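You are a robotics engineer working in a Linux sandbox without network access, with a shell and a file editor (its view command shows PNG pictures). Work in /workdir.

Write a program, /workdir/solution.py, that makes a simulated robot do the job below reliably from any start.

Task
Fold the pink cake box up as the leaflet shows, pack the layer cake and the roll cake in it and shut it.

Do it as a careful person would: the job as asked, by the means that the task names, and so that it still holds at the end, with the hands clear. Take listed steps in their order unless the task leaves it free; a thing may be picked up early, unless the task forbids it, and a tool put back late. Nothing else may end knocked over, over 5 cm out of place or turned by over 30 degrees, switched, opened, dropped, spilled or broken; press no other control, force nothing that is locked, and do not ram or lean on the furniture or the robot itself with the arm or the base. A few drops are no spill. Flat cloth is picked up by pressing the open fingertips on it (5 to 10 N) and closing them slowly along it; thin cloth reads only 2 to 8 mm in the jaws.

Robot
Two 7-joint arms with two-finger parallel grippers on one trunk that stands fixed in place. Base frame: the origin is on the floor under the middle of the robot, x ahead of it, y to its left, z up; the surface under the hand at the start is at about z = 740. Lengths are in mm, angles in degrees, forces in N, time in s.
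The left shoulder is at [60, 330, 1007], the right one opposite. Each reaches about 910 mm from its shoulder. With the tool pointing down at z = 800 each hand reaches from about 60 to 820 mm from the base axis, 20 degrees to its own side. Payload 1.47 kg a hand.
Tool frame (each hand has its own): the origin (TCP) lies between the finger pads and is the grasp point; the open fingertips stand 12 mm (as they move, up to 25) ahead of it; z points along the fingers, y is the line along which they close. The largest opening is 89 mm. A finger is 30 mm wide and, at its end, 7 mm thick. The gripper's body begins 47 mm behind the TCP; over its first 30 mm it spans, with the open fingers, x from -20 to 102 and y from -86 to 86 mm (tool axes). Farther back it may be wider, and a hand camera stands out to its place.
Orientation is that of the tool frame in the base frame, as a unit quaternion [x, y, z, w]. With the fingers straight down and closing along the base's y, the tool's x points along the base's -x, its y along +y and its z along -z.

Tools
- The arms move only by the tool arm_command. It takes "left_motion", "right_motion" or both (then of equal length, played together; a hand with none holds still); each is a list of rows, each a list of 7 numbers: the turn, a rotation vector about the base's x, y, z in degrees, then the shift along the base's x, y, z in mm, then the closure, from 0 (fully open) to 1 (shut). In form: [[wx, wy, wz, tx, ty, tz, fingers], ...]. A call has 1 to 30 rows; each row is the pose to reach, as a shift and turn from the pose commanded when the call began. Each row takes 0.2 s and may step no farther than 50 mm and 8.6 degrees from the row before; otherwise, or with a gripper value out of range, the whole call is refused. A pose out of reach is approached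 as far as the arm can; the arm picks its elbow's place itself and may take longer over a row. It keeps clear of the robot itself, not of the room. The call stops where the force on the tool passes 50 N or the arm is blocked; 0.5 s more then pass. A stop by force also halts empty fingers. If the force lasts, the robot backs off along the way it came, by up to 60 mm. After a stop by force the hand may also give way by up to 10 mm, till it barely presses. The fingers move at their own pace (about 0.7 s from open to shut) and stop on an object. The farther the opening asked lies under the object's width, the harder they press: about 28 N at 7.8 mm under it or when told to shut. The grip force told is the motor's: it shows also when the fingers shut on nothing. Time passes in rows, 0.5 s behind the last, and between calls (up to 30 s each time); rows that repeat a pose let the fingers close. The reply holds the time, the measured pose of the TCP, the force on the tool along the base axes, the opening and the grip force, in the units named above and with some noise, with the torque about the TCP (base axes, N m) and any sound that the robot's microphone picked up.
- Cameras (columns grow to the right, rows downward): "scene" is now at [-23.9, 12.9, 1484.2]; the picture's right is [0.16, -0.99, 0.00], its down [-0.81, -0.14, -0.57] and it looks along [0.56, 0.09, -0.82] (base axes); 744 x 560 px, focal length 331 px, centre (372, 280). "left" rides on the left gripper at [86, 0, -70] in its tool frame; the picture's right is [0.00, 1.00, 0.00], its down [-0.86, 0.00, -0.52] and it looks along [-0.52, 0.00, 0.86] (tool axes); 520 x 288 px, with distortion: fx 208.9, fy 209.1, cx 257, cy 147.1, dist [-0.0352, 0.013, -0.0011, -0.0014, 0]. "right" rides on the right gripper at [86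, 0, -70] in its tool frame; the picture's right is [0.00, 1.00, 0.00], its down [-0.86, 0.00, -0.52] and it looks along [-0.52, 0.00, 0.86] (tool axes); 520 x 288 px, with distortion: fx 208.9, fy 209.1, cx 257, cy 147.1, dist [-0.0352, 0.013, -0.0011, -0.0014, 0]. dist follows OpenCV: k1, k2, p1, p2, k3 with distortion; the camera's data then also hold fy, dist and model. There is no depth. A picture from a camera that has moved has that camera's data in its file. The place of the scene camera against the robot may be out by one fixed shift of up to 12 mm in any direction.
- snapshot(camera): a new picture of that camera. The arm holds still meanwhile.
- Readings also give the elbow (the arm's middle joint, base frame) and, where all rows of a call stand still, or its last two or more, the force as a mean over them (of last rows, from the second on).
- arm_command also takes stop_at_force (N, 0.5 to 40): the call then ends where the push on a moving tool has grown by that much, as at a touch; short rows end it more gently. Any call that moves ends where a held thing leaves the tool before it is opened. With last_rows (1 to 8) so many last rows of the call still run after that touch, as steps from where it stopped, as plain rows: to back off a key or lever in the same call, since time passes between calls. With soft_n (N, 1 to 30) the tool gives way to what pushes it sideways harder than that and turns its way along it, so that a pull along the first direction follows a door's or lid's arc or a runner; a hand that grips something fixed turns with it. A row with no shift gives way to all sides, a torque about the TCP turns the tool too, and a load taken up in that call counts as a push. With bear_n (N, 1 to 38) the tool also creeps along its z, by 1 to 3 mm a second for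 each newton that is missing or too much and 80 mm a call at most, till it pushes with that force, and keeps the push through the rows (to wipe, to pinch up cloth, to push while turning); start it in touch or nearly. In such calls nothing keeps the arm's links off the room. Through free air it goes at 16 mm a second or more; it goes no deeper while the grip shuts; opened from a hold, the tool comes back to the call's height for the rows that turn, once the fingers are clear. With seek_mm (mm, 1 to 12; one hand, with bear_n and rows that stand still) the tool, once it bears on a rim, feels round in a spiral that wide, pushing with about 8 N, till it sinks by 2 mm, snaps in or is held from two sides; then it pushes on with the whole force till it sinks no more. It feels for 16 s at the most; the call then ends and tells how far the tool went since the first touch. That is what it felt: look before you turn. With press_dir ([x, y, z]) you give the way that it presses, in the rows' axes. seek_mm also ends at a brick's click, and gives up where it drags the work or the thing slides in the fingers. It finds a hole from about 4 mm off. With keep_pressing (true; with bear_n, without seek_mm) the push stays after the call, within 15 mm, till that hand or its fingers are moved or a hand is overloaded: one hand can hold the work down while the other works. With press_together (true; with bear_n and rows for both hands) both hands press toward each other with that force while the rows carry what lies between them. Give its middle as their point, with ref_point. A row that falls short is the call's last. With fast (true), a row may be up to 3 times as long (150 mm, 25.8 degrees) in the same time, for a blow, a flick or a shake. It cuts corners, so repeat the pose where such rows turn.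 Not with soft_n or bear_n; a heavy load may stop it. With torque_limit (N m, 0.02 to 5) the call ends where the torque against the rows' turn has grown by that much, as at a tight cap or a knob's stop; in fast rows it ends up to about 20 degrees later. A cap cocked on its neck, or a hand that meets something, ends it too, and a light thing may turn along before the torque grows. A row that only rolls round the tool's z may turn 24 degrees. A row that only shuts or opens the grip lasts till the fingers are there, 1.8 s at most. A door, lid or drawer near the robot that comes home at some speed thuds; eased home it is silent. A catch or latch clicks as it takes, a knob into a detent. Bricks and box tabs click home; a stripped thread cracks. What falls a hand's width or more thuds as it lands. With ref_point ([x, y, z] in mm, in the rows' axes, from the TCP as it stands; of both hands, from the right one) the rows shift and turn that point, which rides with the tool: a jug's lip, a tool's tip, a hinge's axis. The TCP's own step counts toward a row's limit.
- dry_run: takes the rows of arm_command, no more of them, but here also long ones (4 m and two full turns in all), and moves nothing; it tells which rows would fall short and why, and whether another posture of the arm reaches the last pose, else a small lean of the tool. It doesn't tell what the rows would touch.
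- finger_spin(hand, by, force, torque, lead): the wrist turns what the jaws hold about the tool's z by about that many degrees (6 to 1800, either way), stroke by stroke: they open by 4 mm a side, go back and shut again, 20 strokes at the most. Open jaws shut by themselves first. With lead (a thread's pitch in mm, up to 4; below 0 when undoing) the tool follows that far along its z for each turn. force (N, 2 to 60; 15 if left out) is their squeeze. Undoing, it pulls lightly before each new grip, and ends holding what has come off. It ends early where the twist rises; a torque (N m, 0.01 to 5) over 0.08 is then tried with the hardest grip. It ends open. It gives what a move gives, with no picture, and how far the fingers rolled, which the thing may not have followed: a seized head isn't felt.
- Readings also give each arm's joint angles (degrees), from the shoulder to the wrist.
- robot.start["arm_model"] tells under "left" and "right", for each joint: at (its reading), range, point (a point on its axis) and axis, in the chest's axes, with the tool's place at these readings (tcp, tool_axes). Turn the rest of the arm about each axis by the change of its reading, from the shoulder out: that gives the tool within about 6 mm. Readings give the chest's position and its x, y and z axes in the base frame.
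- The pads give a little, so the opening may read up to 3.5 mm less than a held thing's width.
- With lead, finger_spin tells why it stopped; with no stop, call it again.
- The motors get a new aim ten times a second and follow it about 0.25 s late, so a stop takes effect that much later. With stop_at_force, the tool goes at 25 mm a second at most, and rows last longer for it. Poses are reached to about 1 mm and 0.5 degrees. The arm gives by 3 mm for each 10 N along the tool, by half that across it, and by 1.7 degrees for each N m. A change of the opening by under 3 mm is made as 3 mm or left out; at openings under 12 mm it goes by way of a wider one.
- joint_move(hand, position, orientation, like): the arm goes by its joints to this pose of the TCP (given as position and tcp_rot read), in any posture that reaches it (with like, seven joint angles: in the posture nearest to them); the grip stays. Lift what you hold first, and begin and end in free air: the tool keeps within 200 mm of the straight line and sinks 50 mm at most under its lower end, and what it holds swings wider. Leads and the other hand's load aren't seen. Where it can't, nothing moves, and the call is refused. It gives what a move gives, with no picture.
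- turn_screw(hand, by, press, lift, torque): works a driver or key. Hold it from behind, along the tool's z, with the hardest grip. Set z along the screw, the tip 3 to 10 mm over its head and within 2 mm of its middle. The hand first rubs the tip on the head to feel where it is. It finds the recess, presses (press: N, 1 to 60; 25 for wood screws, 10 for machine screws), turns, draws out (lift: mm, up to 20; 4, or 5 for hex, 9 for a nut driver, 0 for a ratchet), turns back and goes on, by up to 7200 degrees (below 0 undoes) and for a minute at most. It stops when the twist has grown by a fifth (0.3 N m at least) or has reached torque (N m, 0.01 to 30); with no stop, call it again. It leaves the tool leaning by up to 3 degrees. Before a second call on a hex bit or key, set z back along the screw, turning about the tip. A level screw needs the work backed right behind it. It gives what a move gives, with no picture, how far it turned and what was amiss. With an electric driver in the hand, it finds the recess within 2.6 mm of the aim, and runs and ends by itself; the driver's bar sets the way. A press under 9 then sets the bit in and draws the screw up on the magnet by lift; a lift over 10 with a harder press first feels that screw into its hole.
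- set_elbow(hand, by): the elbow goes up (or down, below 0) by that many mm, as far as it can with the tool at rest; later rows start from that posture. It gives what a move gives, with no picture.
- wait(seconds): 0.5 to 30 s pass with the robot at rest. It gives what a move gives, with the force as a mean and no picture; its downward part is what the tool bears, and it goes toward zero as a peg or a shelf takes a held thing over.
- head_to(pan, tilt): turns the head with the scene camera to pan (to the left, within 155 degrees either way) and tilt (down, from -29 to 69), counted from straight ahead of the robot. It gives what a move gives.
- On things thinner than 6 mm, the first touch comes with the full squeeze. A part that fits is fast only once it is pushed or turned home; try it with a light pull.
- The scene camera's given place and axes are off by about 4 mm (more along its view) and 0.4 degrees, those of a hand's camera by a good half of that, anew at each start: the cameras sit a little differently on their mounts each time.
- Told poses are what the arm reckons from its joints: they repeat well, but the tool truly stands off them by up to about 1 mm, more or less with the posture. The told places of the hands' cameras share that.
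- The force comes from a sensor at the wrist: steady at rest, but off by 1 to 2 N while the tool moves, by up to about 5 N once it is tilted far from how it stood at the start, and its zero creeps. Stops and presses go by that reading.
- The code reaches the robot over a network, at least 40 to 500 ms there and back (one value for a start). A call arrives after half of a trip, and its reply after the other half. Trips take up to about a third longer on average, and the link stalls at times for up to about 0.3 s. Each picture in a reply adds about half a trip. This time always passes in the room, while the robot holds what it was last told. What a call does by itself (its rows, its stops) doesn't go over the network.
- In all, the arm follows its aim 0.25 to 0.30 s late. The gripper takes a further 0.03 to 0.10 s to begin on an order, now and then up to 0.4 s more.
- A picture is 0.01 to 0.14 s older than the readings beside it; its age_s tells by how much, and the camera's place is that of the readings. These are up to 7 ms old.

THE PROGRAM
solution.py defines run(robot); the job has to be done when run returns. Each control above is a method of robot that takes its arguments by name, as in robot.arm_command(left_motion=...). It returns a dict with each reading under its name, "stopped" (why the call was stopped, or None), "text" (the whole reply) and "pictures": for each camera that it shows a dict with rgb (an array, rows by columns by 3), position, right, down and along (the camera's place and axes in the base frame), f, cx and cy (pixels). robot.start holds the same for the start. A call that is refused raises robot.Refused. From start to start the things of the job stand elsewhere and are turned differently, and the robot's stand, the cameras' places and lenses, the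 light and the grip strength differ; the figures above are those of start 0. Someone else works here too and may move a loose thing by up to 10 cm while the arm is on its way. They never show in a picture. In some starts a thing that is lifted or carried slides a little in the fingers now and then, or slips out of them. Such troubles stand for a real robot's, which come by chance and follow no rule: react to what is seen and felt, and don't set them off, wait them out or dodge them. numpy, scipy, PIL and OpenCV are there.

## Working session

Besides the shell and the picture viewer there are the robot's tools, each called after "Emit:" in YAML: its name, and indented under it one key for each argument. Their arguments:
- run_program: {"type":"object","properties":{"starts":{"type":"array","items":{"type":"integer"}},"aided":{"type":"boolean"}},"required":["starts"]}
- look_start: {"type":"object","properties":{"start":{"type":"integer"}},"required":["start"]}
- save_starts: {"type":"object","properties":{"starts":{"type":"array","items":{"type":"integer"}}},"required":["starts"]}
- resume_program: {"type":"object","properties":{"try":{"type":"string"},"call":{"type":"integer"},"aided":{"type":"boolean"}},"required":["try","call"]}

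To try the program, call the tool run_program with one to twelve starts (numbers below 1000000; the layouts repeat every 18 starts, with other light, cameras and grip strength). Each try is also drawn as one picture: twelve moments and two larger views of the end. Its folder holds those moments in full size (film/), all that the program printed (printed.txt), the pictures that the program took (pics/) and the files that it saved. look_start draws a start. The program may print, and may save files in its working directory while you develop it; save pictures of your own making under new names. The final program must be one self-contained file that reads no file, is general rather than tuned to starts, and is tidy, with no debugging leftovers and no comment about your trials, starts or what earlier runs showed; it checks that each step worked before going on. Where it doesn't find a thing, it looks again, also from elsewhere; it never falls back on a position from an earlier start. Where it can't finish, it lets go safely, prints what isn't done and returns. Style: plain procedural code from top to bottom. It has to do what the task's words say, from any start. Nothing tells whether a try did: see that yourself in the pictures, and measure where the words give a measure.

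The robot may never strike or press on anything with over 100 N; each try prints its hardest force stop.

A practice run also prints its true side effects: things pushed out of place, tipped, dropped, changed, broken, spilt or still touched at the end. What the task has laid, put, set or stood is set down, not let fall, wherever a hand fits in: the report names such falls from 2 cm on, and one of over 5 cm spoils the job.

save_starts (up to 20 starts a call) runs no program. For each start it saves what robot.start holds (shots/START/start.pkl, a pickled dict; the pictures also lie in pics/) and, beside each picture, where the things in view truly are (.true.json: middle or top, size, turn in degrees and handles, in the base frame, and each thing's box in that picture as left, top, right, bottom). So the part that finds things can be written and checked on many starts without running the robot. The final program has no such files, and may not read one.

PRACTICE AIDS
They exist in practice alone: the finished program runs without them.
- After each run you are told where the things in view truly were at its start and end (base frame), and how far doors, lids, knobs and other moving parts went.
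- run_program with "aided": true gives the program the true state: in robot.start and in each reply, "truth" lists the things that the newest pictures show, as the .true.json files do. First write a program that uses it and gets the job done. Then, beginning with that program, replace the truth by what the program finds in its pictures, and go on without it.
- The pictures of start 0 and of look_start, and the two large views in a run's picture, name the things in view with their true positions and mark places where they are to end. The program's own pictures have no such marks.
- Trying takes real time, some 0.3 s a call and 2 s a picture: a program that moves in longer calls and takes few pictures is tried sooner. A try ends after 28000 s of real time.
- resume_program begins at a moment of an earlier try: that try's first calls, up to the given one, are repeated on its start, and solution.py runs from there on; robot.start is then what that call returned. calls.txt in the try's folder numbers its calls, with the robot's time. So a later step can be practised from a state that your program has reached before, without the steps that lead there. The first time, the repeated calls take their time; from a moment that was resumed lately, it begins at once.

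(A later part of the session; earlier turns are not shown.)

```bash
cd /workdir && for n in 1 4 5 8 17 10 15 16 0; do echo == $n; sed -n '/fold the right win/,$p' runs/121_start$n/dev.txt | grep -E "^        F|grip|tuck|side view|stop" | cut -c1-110 | awk '/^        F/{printf "%s;", substr($0,10); next} {print}' ; done
```

```text
== 1
 2.3 at 38.1/37.6;   [stop] pack the layer cake stopped in row 7 (left hand): the held thing left the tool; the commanded pose i
 0.9 at 38.1/37.6;   [stop] pack the layer cake stopped in row 5 (left hand): the held thing left the tool; the commanded pose i
 0.7 at 37.6/37.6; 0.7 at 38.1/37.6;   [stop] pack the layer cake stopped in row 5 (left hand): the held thing left the tool; the commanded pose i
 0.3 at 38.1/37.6; 1.4 at 36.5/36.6; 1.0 at 36.8/36.6; 4.3 at 33.6/31.6;      grip 4.6 at 33.6/31.6 tips 17.1 (shut 23)
 4.1 at 33.6/31.6; 3.5 at 33.3/31.6; 1.7 at 38.1/37.6;   [stop] pack the roll cake stopped in row 6 (right hand): the held thing left the tool; the commanded pose i
 1.7 at 38.1/37.6; 1.9 at 37.6/37.6; 1.4 at 38.4/37.6; 1.7 at 38.1/37.6;   [stop] pack the roll cake stopped in row 7 (right hand): the held thing left the tool; the commanded pose i
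 0.6 at 38.1/37.6;   [stop] pack the roll cake stopped in row 5 (right hand): the held thing left the tool; the commanded pose i
 0.4 at 38.1/37.6; 4.8 at 33.3/31.6;      grip 4.9 at 33.3/31.6 tips 21.9 (shut 22)
 4.9 at 33.3/31.6; 4.9 at 33.3/31.6;      tuck [-5.  0.  3.] front=90.7 lid=60.4 tuck=114.1 box[507.0, -2.0, 741.0] t0
      tuck [ 0. -0.  0.] front=89.6 lid=83.5 tuck=95.5 box[507.0, -2.0, 741.0] t0
 841 shut the lid [508.  -3.  -2.] err [-1.7  3.   0.4] lid=91/85 tuck=nan/90 back=nan/90
   side view: lid 91.1 True true 91.0 None 89.3
== 4
 2.4 at 38.1/37.6; 2.1 at 38.1/37.6; 2.5 at 37.1/37.6; 1.8 at 38.1/37.6;   [stop] pack the layer cake stopped in row 4 (left hand): the held thing left the tool; the commanded pose i
 0.6 at 38.4/37.6; 0.8 at 37.7/37.6;   [stop] pack the layer cake stopped in row 5 (left hand): the held thing left the tool; the commanded pose i
 0.3 at 38.1/37.6; 4.7 at 32.6/31.6;      grip 4.7 at 32.6/31.6 tips 17.2 (shut 24)
 4.8 at 32.6/31.6; 4.6 at 32.6/31.6; 2.1 at 38.1/37.6; 2.2 at 37.1/37.6;   [stop] pack the roll cake stopped in row 4 (right hand): the held thing left the tool; the commanded pose i
 0.9 at 38.1/37.6; 0.9 at 37.7/37.6; 0.8 at 38.1/37.6; 1.4 at 37.1/37.6; 1.2 at 37.7/37.6; 4.0 at 34.3/32.6;      grip 4.4 at 34.3/32.6 tips 22.5 (shut 23)
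 4.2 at 34.3/32.6; 3.9 at 34.3/32.6;      tuck [-4.  0.  2.] front=90.7 lid=59.1 tuck=111.6 box[503.0, -2.0, 741.0] t0
      tuck [ 0.  0. -0.] front=89.7 lid=83.6 tuck=95.4 box[503.0, -2.0, 741.0] t0
 939 shut the lid [504.  -1.  -2.] err [-2.  -0.1 -0.3] lid=91/85 tuck=nan/90 back=nan/88
   side view: lid 92.6 False true 91.1 None 89.5
 971 shut the lid [504.  -1.  -2.] err [-2.   0.1 -0.2] lid=91/85 tuck=nan/90 back=91/88
   side view: lid 92.8 False true 91.1 None 89.5
1003 shut the lid [504.  -1.  -2.] err [-2.2 -0.1 -0.1] lid=91/85 tuck=nan/90 back=91/88
   side view: lid 92.9 True true 91.1 None 89.5
== 5
 2.0 at 38.0/37.6; 2.0 at 38.0/37.6; 1.5 at 38.4/37.6; 1.8 at 38.0/37.6; 1.9 at 38.0/37.6; 1.9 at 38.4/37.6; 2.0 at 38.4/37.6; 6.0 at 34.4/32.6;      grip 6.2 at 34.4/32.6 tips 16.7 (shut 23)
 5.8 at 34.4/32.6; 6.0 at 34.4/32.6; 2.0 at 38.0/37.6; 1.7 at 38.4/37.6; 1.9 at 38.0/37.6;   [stop] pack the roll cake stopped in row 6 (right hand): the held thing left the tool; the commanded pose i
 1.9 at 38.0/37.6;   [stop] pack the roll cake stopped in row 6 (right hand): the held thing left the tool; the commanded pose i
 1.9 at 38.0/37.6; 1.8 at 37.6/37.6; 1.8 at 38.4/37.6; 5.7 at 34.4/32.6;      grip 6.3 at 34.4/32.6 tips 22.2 (shut 23)
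 5.4 at 34.4/32.6; 5.5 at 34.4/32.6;      tuck [-4.  2.  2.] front=90.7 lid=59.7 tuck=112.4 box[453.0, -2.0, 741.0] t0
      tuck [0. 2. 0.] front=90.0 lid=83.8 tuck=95.3 box[453.0, -1.0, 741.0] t0
 837 shut the lid [453.  -2.  -4.] err [ 1.2  0.9 -0.9] lid=91/85 tuck=nan/90 back=nan/90
   side view: lid 90.5 True true 91.3 None 89.7
== 8
 1.9 at 37.8/37.6;   [stop] pack the layer cake stopped in row 6 (left hand): the held thing left the tool; the commanded pose i
 2.1 at 37.8/37.6; 2.3 at 37.8/37.6;   [stop] pack the layer cake stopped in row 7 (left hand): the held thing left the tool; the commanded pose i
 0.3 at 37.8/37.6; 1.5 at 36.7/36.6; 1.4 at 37.1/36.6; 1.5 at 36.7/36.6; 4.6 at 33.5/31.6;      grip 4.9 at 33.5/31.6 tips 16.6 (shut 21)
 4.3 at 33.5/31.6; 5.2 at 33.1/31.6; 1.6 at 37.8/37.6; 1.6 at 37.8/37.6; 1.5 at 37.8/37.6; 1.2 at 38.2/37.6; 1.7 at 37.8/37.6; 2.3 at 37.8/37.6; 1.7 at 37.8/37.6; 5.7 at 34.3/32.6;      grip 5.8 at 34.3/32.6 tips 22.4 (shut 21)
 5.7 at 34.3/32.6; 5.8 at 34.3/32.6;      tuck [-6.  0.  3.] front=90.7 lid=62.0 tuck=114.1 box[430.0, 1.0, 741.0] t0
      tuck [ 0.  0. -0.] front=89.7 lid=84.1 tuck=95.1 box[432.0, 1.0, 741.0] t0
 987 shut the lid [436.   3.   2.] err [-5.1 -4.1  0.4] lid=91/81 tuck=nan/74 back=nan/90
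   side view: lid 91.1 True true 90.9 None 89.3
== 17
 2.1 at 37.9/37.6; 2.0 at 37.6/37.6; 1.9 at 37.9/37.6; 2.3 at 37.9/37.6; 2.4 at 37.6/37.6; 1.9 at 38.4/37.6; 2.4 at 37.9/37.6; 6.2 at 34.4/32.6;      grip 6.3 at 34.4/32.6 tips 17.5 (shut 20)
 6.1 at 34.4/32.6; 5.7 at 34.4/32.6; 2.1 at 37.9/37.6;   [stop] pack the roll cake stopped in row 5 (right hand): the held thing left the tool; the commanded pose i
 0.9 at 37.6/37.6;   [stop] pack the roll cake stopped in row 6 (right hand): the held thing left the tool; the commanded pose i
 0.8 at 37.6/37.6; 2.0 at 36.4/37.6;      grip 1.9 at 36.4/37.6 tips 22.0 (shut 23)
 1.8 at 36.4/37.6; 1.7 at 36.4/37.6;      tuck [-6. -1.  4.] front=90.7 lid=60.1 tuck=114.2 box[454.0, 0.0, 741.0] t0
      tuck [-0.  0.  1.] front=89.7 lid=83.4 tuck=95.6 box[455.0, -1.0, 741.0] t0
 834 shut the lid [457.   0.   0.] err [-3.6 -1.3  0.3] lid=91/82 tuck=nan/74 back=nan/90
   side view: lid 101.9 True true 90.8 None 89.3
== 10
 2.2 at 38.1/37.6;   [stop] pack the layer cake stopped in row 5 (left hand): the held thing left the tool; the commanded pose i
 0.5 at 38.1/37.6; 1.7 at 36.0/36.6; 2.1 at 36.0/35.6; 2.7 at 35.3/35.6; 2.7 at 35.3/35.6; 3.6 at 34.3/35.6;      grip 3.2 at 34.3/35.6 tips 17.5 (shut 18)
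 3.4 at 34.3/35.6; 2.9 at 34.3/35.6;   [stop] pack the roll cake stopped in row 4 (right hand): the held thing left the tool; the commanded pose i
   [stop] pack the roll cake stopped in row 3 (right hand): the held thing left the tool; the commanded pose i
 0.8 at 38.1/37.6; 1.6 at 36.8/37.6;      grip 2.0 at 36.8/37.6 tips 22.2 (shut 20)
 1.8 at 36.8/37.6; 1.7 at 36.8/37.6;      tuck [-3. -0.  2.] front=90.7 lid=61.0 tuck=114.1 box[435.0, -2.0, 741.0] t0
      tuck [ 2. -0. -1.] front=89.7 lid=83.2 tuck=95.7 box[435.0, -2.0, 741.0] t0
 839 shut the lid [438.   0.   0.] err [-3.5 -1.1 -0.1] lid=91/78 tuck=nan/66 back=nan/90
   side view: lid 90.4 True true 90.9 None 89.4
== 15
 2.2 at 38.0/37.6; 2.1 at 37.6/37.6; 2.0 at 38.4/37.6; 2.0 at 38.0/37.6; 2.0 at 37.6/37.6; 1.9 at 38.4/37.6; 1.8 at 38.0/37.6; 6.0 at 34.4/32.6;      grip 6.3 at 34.4/32.6 tips 17.1 (shut 22)
 6.0 at 34.4/32.6; 5.9 at 34.0/32.6; 1.8 at 38.0/37.6;   [stop] pack the roll cake stopped in row 6 (right hand): the held thing left the tool; the commanded pose i
 0.7 at 38.4/37.6; 1.3 at 37.6/37.6;   [stop] pack the roll cake stopped in row 5 (right hand): the held thing left the tool; the commanded pose i
 1.3 at 37.6/37.6; 1.3 at 38.0/37.6; 1.4 at 37.2/37.6; 1.2 at 37.6/37.6; 4.0 at 34.4/32.6;      grip 3.3 at 34.4/32.6 tips 22.4 (shut 23)
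 4.3 at 34.4/32.6; 4.2 at 34.0/32.6;      tuck [-5. -1.  2.] front=90.7 lid=61.7 tuck=114.1 box[443.0, -5.0, 741.0] t0
      tuck [ 1. -1. -1.] front=89.8 lid=83.1 tuck=95.9 box[444.0, -4.0, 741.0] t0
 925 shut the lid [445.  -4.  -1.] err [-1.4  4.   0.2] lid=91/85 tuck=nan/90 back=nan/90
   side view: lid 90.9 True true 90.8 None 89.2
== 16
 2.3 at 38.1/37.6; 2.0 at 37.8/37.6;   [stop] pack the layer cake stopped in row 4 (left hand): the held thing left the tool; the commanded pose i
 0.8 at 38.4/37.6; 1.3 at 37.8/37.6; 1.7 at 36.8/37.6; 2.3 at 35.8/36.6;      grip 2.1 at 35.8/36.6 tips 17.7 (shut 23)
 1.8 at 35.8/36.6; 2.0 at 35.8/36.6; 1.7 at 38.1/37.6; 2.4 at 37.1/37.6; 2.3 at 37.1/37.6; 2.1 at 38.1/37.6; 3.3 at 36.5/37.6;      grip 3.1 at 36.5/37.6 tips 21.8 (shut 23)
 3.0 at 36.5/37.6; 3.4 at 36.5/37.6;      tuck [-4.  1.  2.] front=90.7 lid=60.2 tuck=113.2 box[453.0, -1.0, 741.0] t0
      tuck [ 0.  0. -1.] front=89.7 lid=84.3 tuck=94.8 box[453.0, -1.0, 741.0] t0
 869 shut the lid [456.  -1.  -1.] err [-4.2  1.  -0.2] lid=91/85 tuck=nan/90 back=nan/87
   side view: lid 93.1 True true 90.9 None 89.3
== 0
 1.8 at 38.1/37.6; 2.0 at 38.1/37.6;   [stop] pack the layer cake stopped in row 7 (left hand): the held thing left the tool; the commanded pose i
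 1.8 at 38.1/37.6;   [stop] pack the layer cake stopped in row 6 (left hand): the held thing left the tool; the commanded pose i
 0.9 at 38.1/37.6; 1.1 at 37.5/37.6; 1.3 at 38.1/37.6; 1.8 at 36.7/37.6; 5.0 at 33.5/31.6;      grip 5.3 at 33.5/31.6 tips 17.6 (shut 18)
 5.5 at 33.5/31.6; 4.7 at 33.5/31.6; 1.9 at 38.1/37.6; 2.2 at 37.3/37.6; 1.5 at 38.1/37.6; 1.7 at 38.1/37.6;   [stop] pack the roll cake stopped in row 6 (right hand): the held thing left the tool; the commanded pose i
 0.9 at 38.1/37.6; 1.1 at 37.5/37.6; 1.1 at 38.1/37.6; 3.8 at 34.3/32.6;      grip 3.6 at 34.3/32.6 tips 21.5 (shut 22)
 3.6 at 34.3/32.6; 3.6 at 34.3/32.6;      tuck [-4. -1.  2.] front=90.7 lid=60.6 tuck=113.8 box[430.0, 58.0, 741.0] t0
      tuck [ 1. -0.  0.] front=89.7 lid=84.0 tuck=95.1 box[430.0, 57.0, 741.0] t0
 820 shut the lid [434.  59.   1.] err [-2.5 -2.2 -1.8] lid=91/85 tuck=nan/74 back=nan/90
   side view: lid 89.0 True true 90.9 None 89.3
```

```bash
cd /workdir && wc -l src/*.py && cat build.sh
```

```text
   92 src/a_geom.py
  197 src/b_arm.py
  104 src/c_eyes.py
  158 src/d_find.py
  135 src/dev.py
  470 src/e_steps.py
  133 src/f_run.py
 1289 total
#!/bin/bash
cd /workdir/src; cat a_geom.py b_arm.py c_eyes.py d_find.py e_steps.py f_run.py > ../solution.py
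if [ -n "$1" ]; then cat dev.py >> ../solution.py; echo "USE_TRUTH = $1" >> ../solution.py; fi
if [ -n "$2" ]; then cat ../$2 >> ../solution.py; fi
cd ..; python3 -c "exec(open('solution.py').read())"
```

```bash
cd /workdir && cat src/a_geom.py src/b_arm.py
```

```text
"""Folds a roll-end cake box from its flat blank, packs two cakes in it and shuts it.

Places on the box are given in its own frame: u toward the lid, v to the left, h up from
the table, with the origin under the middle of its base. A side s is +1 (left) or -1 (right).
"""
import re

import cv2
import numpy as np
from scipy.spatial.transform import Rotation

TABLE = 740.0
HAND = {1: 'left', -1: 'right'}
state = {}


def vec(*numbers):
    return np.array(numbers, float)


def unit(v):
    return np.asarray(v, float) / np.linalg.norm(v)


def rot(axis, degrees):
    return cv2.Rodrigues(unit(axis) * np.radians(degrees))[0]


def turn(degrees):
    return rot((0, 0, 1), degrees)


def cos_sin(degrees):
    return np.cos(np.radians(degrees)), np.sin(np.radians(degrees))


# ---------------------------------------------------------------- the blank

def both_sides(half):
    return np.vstack([half, half[::-1] * (1, -1)])


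def blank_panels():
    """Name: (parent, point on the crease, crease direction, outline in the flat blank)."""
    panels = {
        'base': (None, None, None, both_sides(vec((-63.6, 95.8), (63.6, 95.8)))),
        'front': ('base', (-63.6, 0), (0, 1),
                  both_sides(vec((-63.6, 93.4), (-121.5, 93.4), (-121.5, 10), (-114, 7), (-111.5, 0)))),
        'back': ('base', (63.6, 0), (0, -1), both_sides(vec((63.6, 93.4), (121.5, 93.4)))),
        'lid': ('back', (121.5, 0), (0, -1), both_sides(vec((121.5, 87.5), (245.7, 87.5)))),
        'tuck': ('lid', (245.7, 0), (0, -1), both_sides(vec((245.7, 84), (280, 84), (293, 77), (299, 62)))),
    }
    ear = vec((65, 93.4), (66, 150), (70, 153.5), (104, 153.5), (118, 128), (120.5, 93.4))
    wing = vec((123, 87.5), (129, 105), (143, 119), (160, 130), (176, 137.5), (224, 137.5), (242, 87.5))
    for s, side in HAND.items():
        for name, parent, v, outline in (
                ('front ear', 'front', 93.4, ear * (-1, 1)),
                ('back ear', 'back', 93.4, ear),
                ('wing', 'lid', 87.5, wing),
                ('outer', 'base', 95.8, vec((-64.5, 95.8), (-64.5, 153.8), (64.5, 153.8), (64.5, 95.8))),
                ('top', side + ' outer', 153.8, vec((-61, 153.8), (-61, 158.6), (61, 158.6), (61, 153.8))),
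                ('inner', side + ' top', 158.6, vec((-61, 158.6), (-58.5, 215.5), (58.5, 215.5), (61, 158.6)))):
            panels[side + ' ' + name] = (parent, (0, s * v), (s, 0), outline * (1, s))
    return panels


PANELS = blank_panels()


def panel_frames(folds):
    """Turn and shift of each panel in the box frame, for these fold angles."""
    frames = {'base': (np.eye(3), vec(0, 0, 1))}
    for name, (parent, point, axis, _) in PANELS.items():
        if parent and folds.get(name):
            R0, t0 = frames[parent]
            R, p = rot((*axis, 0), folds[name]), vec(*point, 0)
            frames[name] = (R0 @ R, t0 + R0 @ (p - R @ p))
        elif parent:
            frames[name] = frames[parent]
    return frames


def on_panel(name, folds, u, v):
    """Where a point of the flat blank lies once folded, and the axes of its panel."""
    R, t = panel_frames(folds)[name]
    return R @ vec(u, v, 0) + t, R


def box_faces(pose, folds):
    """The panels' outlines in the base frame, for a box at pose (x, y, yaw)."""
    B, centre = turn(pose[2]), vec(pose[0], pose[1], TABLE)
    return [PANELS[name][3] @ (B @ R)[:, :2].T + (B @ t + centre) for name, (R, t) in panel_frames(folds).items()]


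# ---------------------------------------------------------------- the arms

JOINT_POINTS = vec((0, 0, 0), (0, 0, 0), (0, 0, 293), (52.5, 0, 293), (-25, 0, 635.5), (-25, 0, 635.5), (-101, 0, 732.5))
JOINT_RANGE = vec((-172, -113, -172, 0, -172, -92, -172), (172, 115, 172, 178, 172, 175, 172))


def call(control, **arguments):
    state['reading'] = getattr(state['robot'], control)(**arguments)
    return state['reading']


def reading(s, name):
    return state['reading'][HAND[s] + '_' + name]


def measured(s):
    return vec(*reading(s, 'position')), Rotation.from_quat(reading(s, 'tcp_rot')).as_matrix()


def resync(s):
    state[s] = (*measured(s), state[s][2])


def tip_ahead(opening):
    """How far the fingertips stand ahead of the TCP."""
    return np.sqrt(55 ** 2 - (opening / 2 - 9) ** 2) - 29.84


def tips_height(s):
    return measured(s)[0][2] - tip_ahead(reading(s, 'gripper_width')) - TABLE


def grip_force(s):
    return np.mean([call('wait', seconds=0.5)[HAND[s] + '_gripper_force'] for _ in range(3)])


def holds_cake(s):
    return reading(s, 'gripper_width') > 20 and grip_force(s) > 0.6


def down(yaw=0, pitch=0, roll=0):
    """Tool pointing down with its x toward yaw, then pitched and rolled about its own axes."""
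    return turn(yaw) @ np.diag((1., -1, -1)) @ rot((0, 1, 0), pitch) @ rot((1, 0, 0), roll)


def lean(yaw, toward_u=0, toward_v=0):
    """Tool pointing down with its x toward yaw, its body leaning by these angles."""
    slope = np.tan(np.radians((toward_u, toward_v)))
    tilt = np.degrees(np.arctan(np.hypot(*slope)))
    return rot((-slope[1], slope[0], 0), tilt) @ down(yaw) if tilt else down(yaw)


def waypoint(tip, R, opening=0, pose=None):
    """TCP pose that brings the middle of the fingertips to a place in the box frame."""
    x, y, yaw = state['pose'] if pose is None else pose
    R = turn(yaw) @ R
    return vec(x, y, TABLE) + turn(yaw) @ vec(*tip) - R[:, 2] * tip_ahead(opening), R, opening


def rotation_between(first, second):
    return Rotation.from_matrix(second @ first.T).as_rotvec()


def rows_through(paths, mm, deg):
    """Cuts the hands' paths into rows of at most mm and deg, in step with each other."""
    rows, last = [], {s: state[s] for s in paths}
    for goals in zip(*paths.values()):
        goals = dict(zip(paths, goals))
        turns = {s: rotation_between(last[s][1], goals[s][1]) for s in paths}
        count = int(np.ceil(max(max(np.linalg.norm(goals[s][0] - last[s][0]) / mm,
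                                    np.degrees(np.linalg.norm(turns[s])) / deg, 0.5) for s in paths) - 1e-6))
        for t in np.arange(1, count + 1) / count:
            rows.append({s: (last[s][0] + t * (goals[s][0] - last[s][0]),
                             Rotation.from_rotvec(t * turns[s]).as_matrix() @ last[s][1], goals[s][2]) for s in paths})
        last = goals
    return rows


def play(paths, mm=40, deg=8, hold=0, loaded=False, **options):
    """Moves the hands along {side: TCP waypoints}. True if a touch ended the move."""
    rows = rows_through(paths, mm, deg)
    rows += rows[-1:] * hold
    while rows:
        part, rows = rows[:30], rows[30:]
        motions = {HAND[s] + '_motion': [
            [*np.degrees(rotation_between(state[s][1], row[s][1])).tolist(),
             *(row[s][0] - state[s][0]).tolist(), float(1 - row[s][2] / 89)] for row in part] for s in paths}
        stopped = call('arm_command', **motions, **options)['stopped']
        state.update(part[-1])
        if not stopped and all(np.linalg.norm(measured(s)[0] - state[s][0]) < 12 for s in paths):
            continue
        for s in paths:
            resync(s)
        if stopped and 'as much as was asked' in stopped:
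            return True
        if 'left the tool' not in (stopped or '') or (loaded and not any(map(holds_cake, paths))):
            raise RuntimeError(stopped or 'a hand fell short of its pose')
        # Fingers that slide off a flap, or a soft grip that wavers, also count as a thing leaving the tool: carry on.
        rest = part[int(re.search(r'row (\d+)', stopped).group(1)) - 1:] + rows
        rows = rows_through({s: [row[s] for row in rest] for s in paths}, mm, deg)
    return False


def path(s, poses, **options):
    """Moves one hand along (fingertips, tool axes[, opening]) poses in the box frame."""
    return play({s: [waypoint(*pose) for pose in poses]}, **options)


def shift(s, offset, opening=None, **options):
    position, R = measured(s)
    return play({s: [(position + offset, R, state[s][2] if opening is None else opening)]}, **options)


def forward(s, angles):
    """The TCP's pose and the joints' points and axes for these joint angles."""
    R, t, points, axes = np.eye(3), vec(60, 330 * s, 1007), [], []
    for i, point in enumerate(JOINT_POINTS):
        axis = vec(0, 1, 0) if i % 2 else vec(0, 0, -s)
        points.append(R @ point + t)
        axes.append(R @ axis)
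        step = rot(axis, angles[i])
        t, R = R @ (point - step @ point) + t, R @ step
    return R @ vec(-101, 0, 882.3) + t, R @ np.diag((-1., -1, 1)), np.array(points), np.array(axes)


def posture(s, position, R):
    """Elbow-up joint angles for a pose, as far from the twisting joints' limits as can be."""
    found = []
    for wrist in (0, 110, -110):
        angles = vec(-s * np.degrees(np.arctan2(position[1] - 330 * s, position[0] - 60)), 10, 0, 110, 0, 60, wrist)
        for n in range(80):
            tcp, axes_now, points, axes = forward(s, angles)
            error = np.r_[(position - tcp) / 300, rotation_between(axes_now, R)]
            J = np.vstack([np.cross(axes, tcp - points).T / 300, axes.T])
            inverse = J.T @ np.linalg.inv(J @ J.T + 1e-3 * np.eye(6))
            relax = -np.radians(angles) * vec(0, 0, 0.2, 0, 0.06, 0, 0.02) * (n < 70)
            step = inverse @ (error - J @ relax) + relax
            angles = np.clip(angles + np.degrees(step / max(1, np.abs(step).max() / 0.4)), *JOINT_RANGE)
        found.append((3e4 * np.linalg.norm(error) + np.abs(angles) @ vec(0, 0, 1, 0, 0.5, 0, 0.3), angles.tolist()))
    return min(found)[1]


def swing(s, goal):
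    """Goes through free air by the joints, which also brings the arm into a good posture."""
    position, R, _ = goal
    call('joint_move', hand=HAND[s], position=position.tolist(),
         orientation=Rotation.from_matrix(R).as_quat().tolist(), like=posture(s, position, R))
    resync(s)


def park_pose(s):
    x, y, _ = state['pose']
    return waypoint((max(x - 20, 310), y + s * 250, 170), down(), 0, (0, 0, 0))


def park(*sides):
    play({s: [park_pose(s)] for s in sides})


def aside_pose(s):
    return vec(310, s * 440, 1000), down(), 0


def stand_aside():
    """Takes both hands out of the scene camera's view of the table."""
    for s in HAND:
        if np.linalg.norm(measured(s)[0] - aside_pose(s)[0]) > 10:
            swing(s, aside_pose(s))


def press(s, u, v, R, opening, depth):
    """Feels for the card from above and then bears on it by sinking that much deeper."""
    path(s, [((u, v, 14), R, opening)])
    if not path(s, [((u, v, -6), R, opening)], stop_at_force=3):
        raise RuntimeError('nothing was felt under the fingertips')
    shift(s, vec(0, 0, -depth), mm=5)


def retreat():
    """Lets go of whatever the hands hold and takes them out of the way."""
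    def back_off(s):
        resync(s)
        if state[s][0][2] < TABLE + 200:
            if reading(s, 'gripper_width') > 0.8:
                shift(s, vec(0, 0, 0), max(45, min(state[s][2] + 12, 89)), hold=4)
            shift(s, -60 * measured(s)[1][:, 2], mm=20)
            shift(s, vec(0, 0, max(0, TABLE + 240 - measured(s)[0][2])))
        shift(s, vec(0, 0, 0), 0)

    for move in (back_off, lambda s: swing(s, aside_pose(s))):
        for s in sorted(HAND, key=lambda s: -s * measured(s)[0][1]):
            try:
                move(s)
            except (RuntimeError, state['robot'].Refused) as trouble:
                print('The', HAND[s], 'hand could not move away freely:', trouble)
```

```bash
cd /workdir && cat src/c_eyes.py src/d_find.py
```

```text
# ---------------------------------------------------------------- seeing

FINE = 3
WOOD = vec(0.26, -0.36)


def wood_hue(hues):
    wood = WOOD
    for _ in range(4):
        alike = hues[np.linalg.norm(hues - wood, axis=2) < 0.17]
        wood = np.median(alike, axis=0) if len(alike) > 400 else wood
    return wood


def develop(picture, woods):
    """A picture freed of distortion, with how much each pixel looks like each thing (-1 to 1).

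    The table's hue in all pictures of this camera so far (woods) tells its colour cast.
    """
    K = vec((picture['f'], 0, picture['cx']), (0, picture.get('fy', picture['f']), picture['cy']), (0, 0, 1))
    rgb = cv2.undistort(picture['rgb'], K, vec(*picture.get('dist', (0, 0, 0, 0, 0))))
    light = np.log(cv2.GaussianBlur(rgb.astype(np.float32), (0, 0), 0.8) + 4)
    hues = light[..., ::2] - light[..., 1:2]
    woods.append(wood_hue(hues[::3, ::3]))
    red, blue = np.moveaxis(np.float32(hues + WOOD - np.median(woods, axis=0)), 2, 0)
    lit = (light[..., 0] - 3.8) / 0.3
    likeness = {
        'card': [(blue + 0.13) / 0.2, (red + 0.6 * blue - 0.12) / 0.1, (0.55 - red + blue) / 0.2, (0.68 - red) / 0.15, lit],
        'wood': [(red - blue - 0.24) / 0.12, lit + 1],
        'layer cake': [(red + blue - 0.78) / 0.25, (blue - 0.04) / 0.1],
        'roll cake': [(-red - 0.6 * blue - 0.24) / 0.12, (-0.25 - blue) / 0.15]}
    view = {name: np.clip(np.min(tests, axis=0), -1, 1) for name, tests in likeness.items()}
    for name in CAKE_HEIGHT:
        # A cake tells neither for nor against the box, nor glare for or against a cake.
        view['card'] = np.maximum(view['card'], np.minimum(view[name], 0))
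        view[name] = np.maximum(view[name], np.clip((light[..., 1] - 4.85) / 0.2, -1, 0))
    view.update(K=K, eye=vec(*picture['position']), axes=np.column_stack([picture['right'], picture['down'], picture['along']]))
    return view


def project(view, points):
    local = (points - view['eye']) @ view['axes']
    return (local[..., :2] / np.maximum(local[..., 2:], 10)) @ view['K'][:2, :2] + view['K'][:2, 2]


def sample(view, thing, points):
    pixels = project(view, points).astype(np.float32)
    return cv2.remap(view[thing], pixels[..., 0], pixels[..., 1], cv2.INTER_LINEAR, borderValue=0)


def cover_counter(view, thing, faces):
    """A function that sums the likeness under the silhouette of faces near the given ones."""
    pixels = project(view, np.vstack(faces))
    size = view[thing].shape[::-1]
    low = np.clip(pixels.min(0) - 45, 0, np.subtract(size, 2)).astype(int)
    high = np.clip(pixels.max(0) + 45, low + 2, size).astype(int)
    patch = cv2.resize(view[thing][low[1]:high[1], low[0]:high[0]], None, fx=FINE, fy=FINE)
    ends = np.cumsum([len(face) for face in faces])[:-1]

    def cover(faces):
        corners = (project(view, np.vstack(faces)) - low + 0.5) * FINE - 0.5
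        mask = np.zeros(patch.shape, np.uint8)
        for outline in np.split(np.int32(np.round(np.clip(corners, -2e4, 2e4) * 16)), ends):
            cv2.fillPoly(mask, [outline], 1, shift=4)
        count = cv2.countNonZero(mask)
        return cv2.mean(patch, mask)[0] * count / FINE ** 2, count / FINE ** 2
    return cover


def climb(worth, start, steps, halvings=5):
    """Pattern search for the highest worth, along single and paired directions."""
    best, top = vec(*start), worth(vec(*start))
    single = np.diag(vec(*steps))
    paired = [single[i] + s * single[j] for i in range(min(3, len(best))) for j in range(i + 1, len(best)) for s in (1, -1)]
    for scale in 0.5 ** np.arange(halvings + 1):
        for sweep in range(12):
            before = top
            for direction in list(single) + (paired if sweep else []):
                for sign in (scale, -scale):
                    while (value := worth(best + sign * direction)) > top:
                        best, top = best + sign * direction, value
            if sweep and top - before < 0.5:
                break
    return best


def fit(view, thing, shape, start, steps, pull=0):
    """Fits shape(numbers) to the view; also tells the likeness under its silhouette, summed and as a mean."""
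    cover = cover_counter(view, thing, shape(vec(*start)))
    best = climb(lambda numbers: cover(shape(numbers))[0] - np.sum(pull * np.abs(numbers - start)), start, steps)
    worth, pixels = cover(shape(best))
    return best, worth, worth / max(pixels, 1)


def search(view, thing, spots, guess, span, swing_by):
    """The (x, y, yaw) near a guess at which most of these spots have the thing's colour."""
    shifts = np.mgrid[-span[0]:span[0] + 1:8, -span[1]:span[1] + 1:8, 0:1].reshape(3, -1).T + vec(*guess[:2], 0)
    found = []
    for yaw in guess[2] + np.arange(-swing_by, swing_by + 1, 6):
        worth = sample(view, thing, shifts[:, None] + spots @ turn(yaw).T).sum(1)
        found.append((worth.max(), *shifts[worth.argmax(), :2], yaw))
    return vec(*max(found)[1:])


# ---------------------------------------------------------------- finding things

CAKE_HEIGHT = {'layer cake': 34, 'roll cake': 35}
CAKE_SIZE, BOARD_SIZE, BOARD_HEIGHT = vec(140, 42), vec(180, 100), 12
WELL_SEEN = 0.2


def photograph(camera):
    view = develop(state['robot'].snapshot(camera=camera)['pictures'][camera], state['woods'].setdefault(camera, []))
    if camera == 'scene':
        correct(view, state['correction'])
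    else:
        for thing in ('card', 'wood'):
            view[thing][165:, 225:295] = view[thing][225:, 190:330] = view[thing][250:] = 0
    return view


def correct(view, correction):
    view['eye'], view['axes'] = view['eye'] + correction[:3], turn(correction[3]) @ view['axes']
    return view


def card_spots(folds):
    return np.vstack([face + k * (face.mean(0) - face) for face in box_faces((0, 0, 0), folds) for k in (0.15, 0.5)])


def box_in(view, expected, span=120, swing_by=30):
    """The box's pose and folds in a view, and how well it fills its silhouette.

    The named folds are tried both as expected and as they were before; the latter must fit clearly better to win.
    """
    names = list(expected)

    def folds(angles):
        return {**state['folds'], **dict(zip(names, angles))}

    def best_fit(angles):
        poses = [search(view, 'card', card_spots(folds(angles)), state['pose'], (span, span), swing_by), state['pose']]
        return max((fit(view, 'card', lambda numbers: box_faces(numbers[:3], folds(numbers[3:])), np.r_[pose, angles],
                        [6, 6, 2] + [16] * len(names), vec(0, 0, 0, *[0.2] * len(names))) for pose in poses),
                   key=lambda result: result[1])
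    found = best_fit(list(expected.values()))
    before = best_fit([state['folds'].get(name, 0) for name in names]) if names else found
    numbers, _, filled = before if before[1] > found[1] + 60 else found
    return numbers[:3], folds(numbers[3:]), filled


def look(expected=(), span=120, swing_by=30):
    """Updates the box's pose, and the folds that are expected to have changed."""
    for _ in range(2):
        pose, folds, filled = box_in(photograph('scene'), dict(expected), span, swing_by)
        if filled > WELL_SEEN:
            state['pose'], state['folds'] = pose, folds
            return
        stand_aside()
        span, swing_by = 280, 90
    raise RuntimeError('the box is not to be seen')


def table_edge(view, near):
    """The x of the table's front edge, where the wood ends."""
    xs, ys = np.arange(180, near[0] - 40), near[1] + np.arange(-280, 280, 4)
    points = np.stack(np.broadcast_arrays(xs[:, None], ys, TABLE), -1)
    wood = np.where(sample(view, 'card', points) > -0.5, 0, sample(view, 'wood', points))
    return xs[np.argmin(np.cumsum(wood.sum(1)))] + 3


def survey():
    """Measures the flat blank and the table's edge with a hand camera, and corrects the scene camera by it.

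    Two views from opposite sides cancel the errors of the hand camera's mount.
    """
    s, poses, edges = 1 if state['pose'][1] > 40 else -1, [], []
    above = (*state['pose'][:2], 0)
    for way in (1, -1):
        play({s: [waypoint((30, 0, 240), down(), 0, above), waypoint((30, way * 15, 240), down(90 * way, 6), 0, above)]}, hold=2)
        view = photograph(HAND[s])
        poses.append(box_in(view, {})[0])
        edges.append(table_edge(view, poses[-1]))
    park(s)
    if np.linalg.norm(poses[0] - poses[1]) > 20:
        raise RuntimeError('the two views of the blank disagree')
    # Glare can hide the wood near the edge, which only ever makes the edge seem farther.
    state['pose'], state['edge'] = np.mean(poses, 0), min(np.mean(edges), min(edges) + 4)
    state['correction'] = np.zeros(4)
    view, faces = photograph('scene'), box_faces(state['pose'], {})
    cover = cover_counter(view, 'card', faces)

    def worth(c):
        return cover([(face - view['eye'] - c[:3]) @ turn(c[3]) + view['eye'] for face in faces])[0] - 0.2 * abs(c[2])
    state['correction'] = climb(worth, np.zeros(4), (4, 4, 4, 0.3))


def cake_faces(name, place):
    """The coloured faces of a cake at (x, y, height of its underside, yaw)."""
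    if name == 'layer cake':
        half, section = 70, vec((-19.5, 31), (-19.5, 34), (19.5, 34), (19.5, 31))
    else:
        half, section = 69, vec(*[(21 * c, 17.5 + 17.5 * n) for c, n in map(cos_sin, range(0, 360, 30))])
    ends = [np.c_[np.full(len(section), end), section] @ turn(place[3]).T + place[:3] for end in (-half, half)]
    return ends + [vec(ends[0][i - 1], ends[0][i], ends[1][i], ends[1][i - 1]) for i in range(len(section))]


def cake_in(view, name, guess, span, rise=0):
    """Where the view shows the cake near the guess, or None. With rise, its height is fitted too."""
    spots = np.mgrid[-60:61:20, -12:13:12, 0:1].reshape(3, -1).T + vec(0, 0, guess[2] + CAKE_HEIGHT[name] - 3)
    x, y, yaw = search(view, name, spots, guess[[0, 1, 3]], span, 90)
    place, _, filled = fit(view, name, lambda p: cake_faces(name, p), (x, y, guess[2], yaw), (4, 4, rise, 3))
    return place if filled > WELL_SEEN else None


def find_cake(name):
    """Looks over the whole table with the scene camera, then with the hands' cameras."""
    stand_aside()
    guess = vec(600, 0, TABLE + BOARD_HEIGHT, 0)
    place = cake_in(photograph('scene'), name, guess, (350, 650))
    for s in HAND:
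        if place is None:
            play({s: [(vec(520, s * 400, 1080), down(0, 25), 0)]}, hold=2)
            place = cake_in(photograph(HAND[s]), name, guess, (350, 650))
    if place is None:
        raise RuntimeError('the %s is not to be seen' % name)
    return place


def gap(points, place, size):
    """Least distance from the points to a rectangle at (x, y, height, yaw); below 0 inside it."""
    out = np.abs((points[:, :2] - place[:2]) @ turn(place[3])[:2, :2]) - size / 2
    return np.min(np.linalg.norm(np.maximum(out, 0), axis=1) + np.minimum(out.max(1), 0))


def area(u_from, u_to, v_from, v_to):
    return np.mgrid[u_from:u_to:30j, v_from:v_to:50j].reshape(2, -1).T


BLANK = np.vstack([np.linspace(panel[3][i - 1], panel[3][i], 12) for panel in PANELS.values() for i in range(len(panel[3]))])


def placed(points, pose):
    return points @ turn(pose[2])[:2, :2].T + pose[:2]


def in_box_frame(point):
    return (point[:2] - state['pose'][:2]) @ turn(state['pose'][2])[:2, :2]


def room(pose, card=BLANK, hands=BLANK):
    """How far the card keeps from the boards, and the hands' low reach from the cakes on them."""
    return min(min(gap(placed(card, pose), board, BOARD_SIZE), gap(placed(hands, pose), board, CAKE_SIZE))
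               for board in state['boards'].values())


def roomy_pose(xs, y, leeway, card=BLANK, hands=BLANK):
    """A square pose with room to work in, at the farthest of these x and as near to y as can be."""
    return max((vec(x, y + aside, 0) for x in xs for aside in range(-leeway, leeway + 1, 6)),
               key=lambda pose: min(room(pose, card, hands), 22) + 0.03 * pose[0] - 0.1 * abs(pose[1] - y))
```

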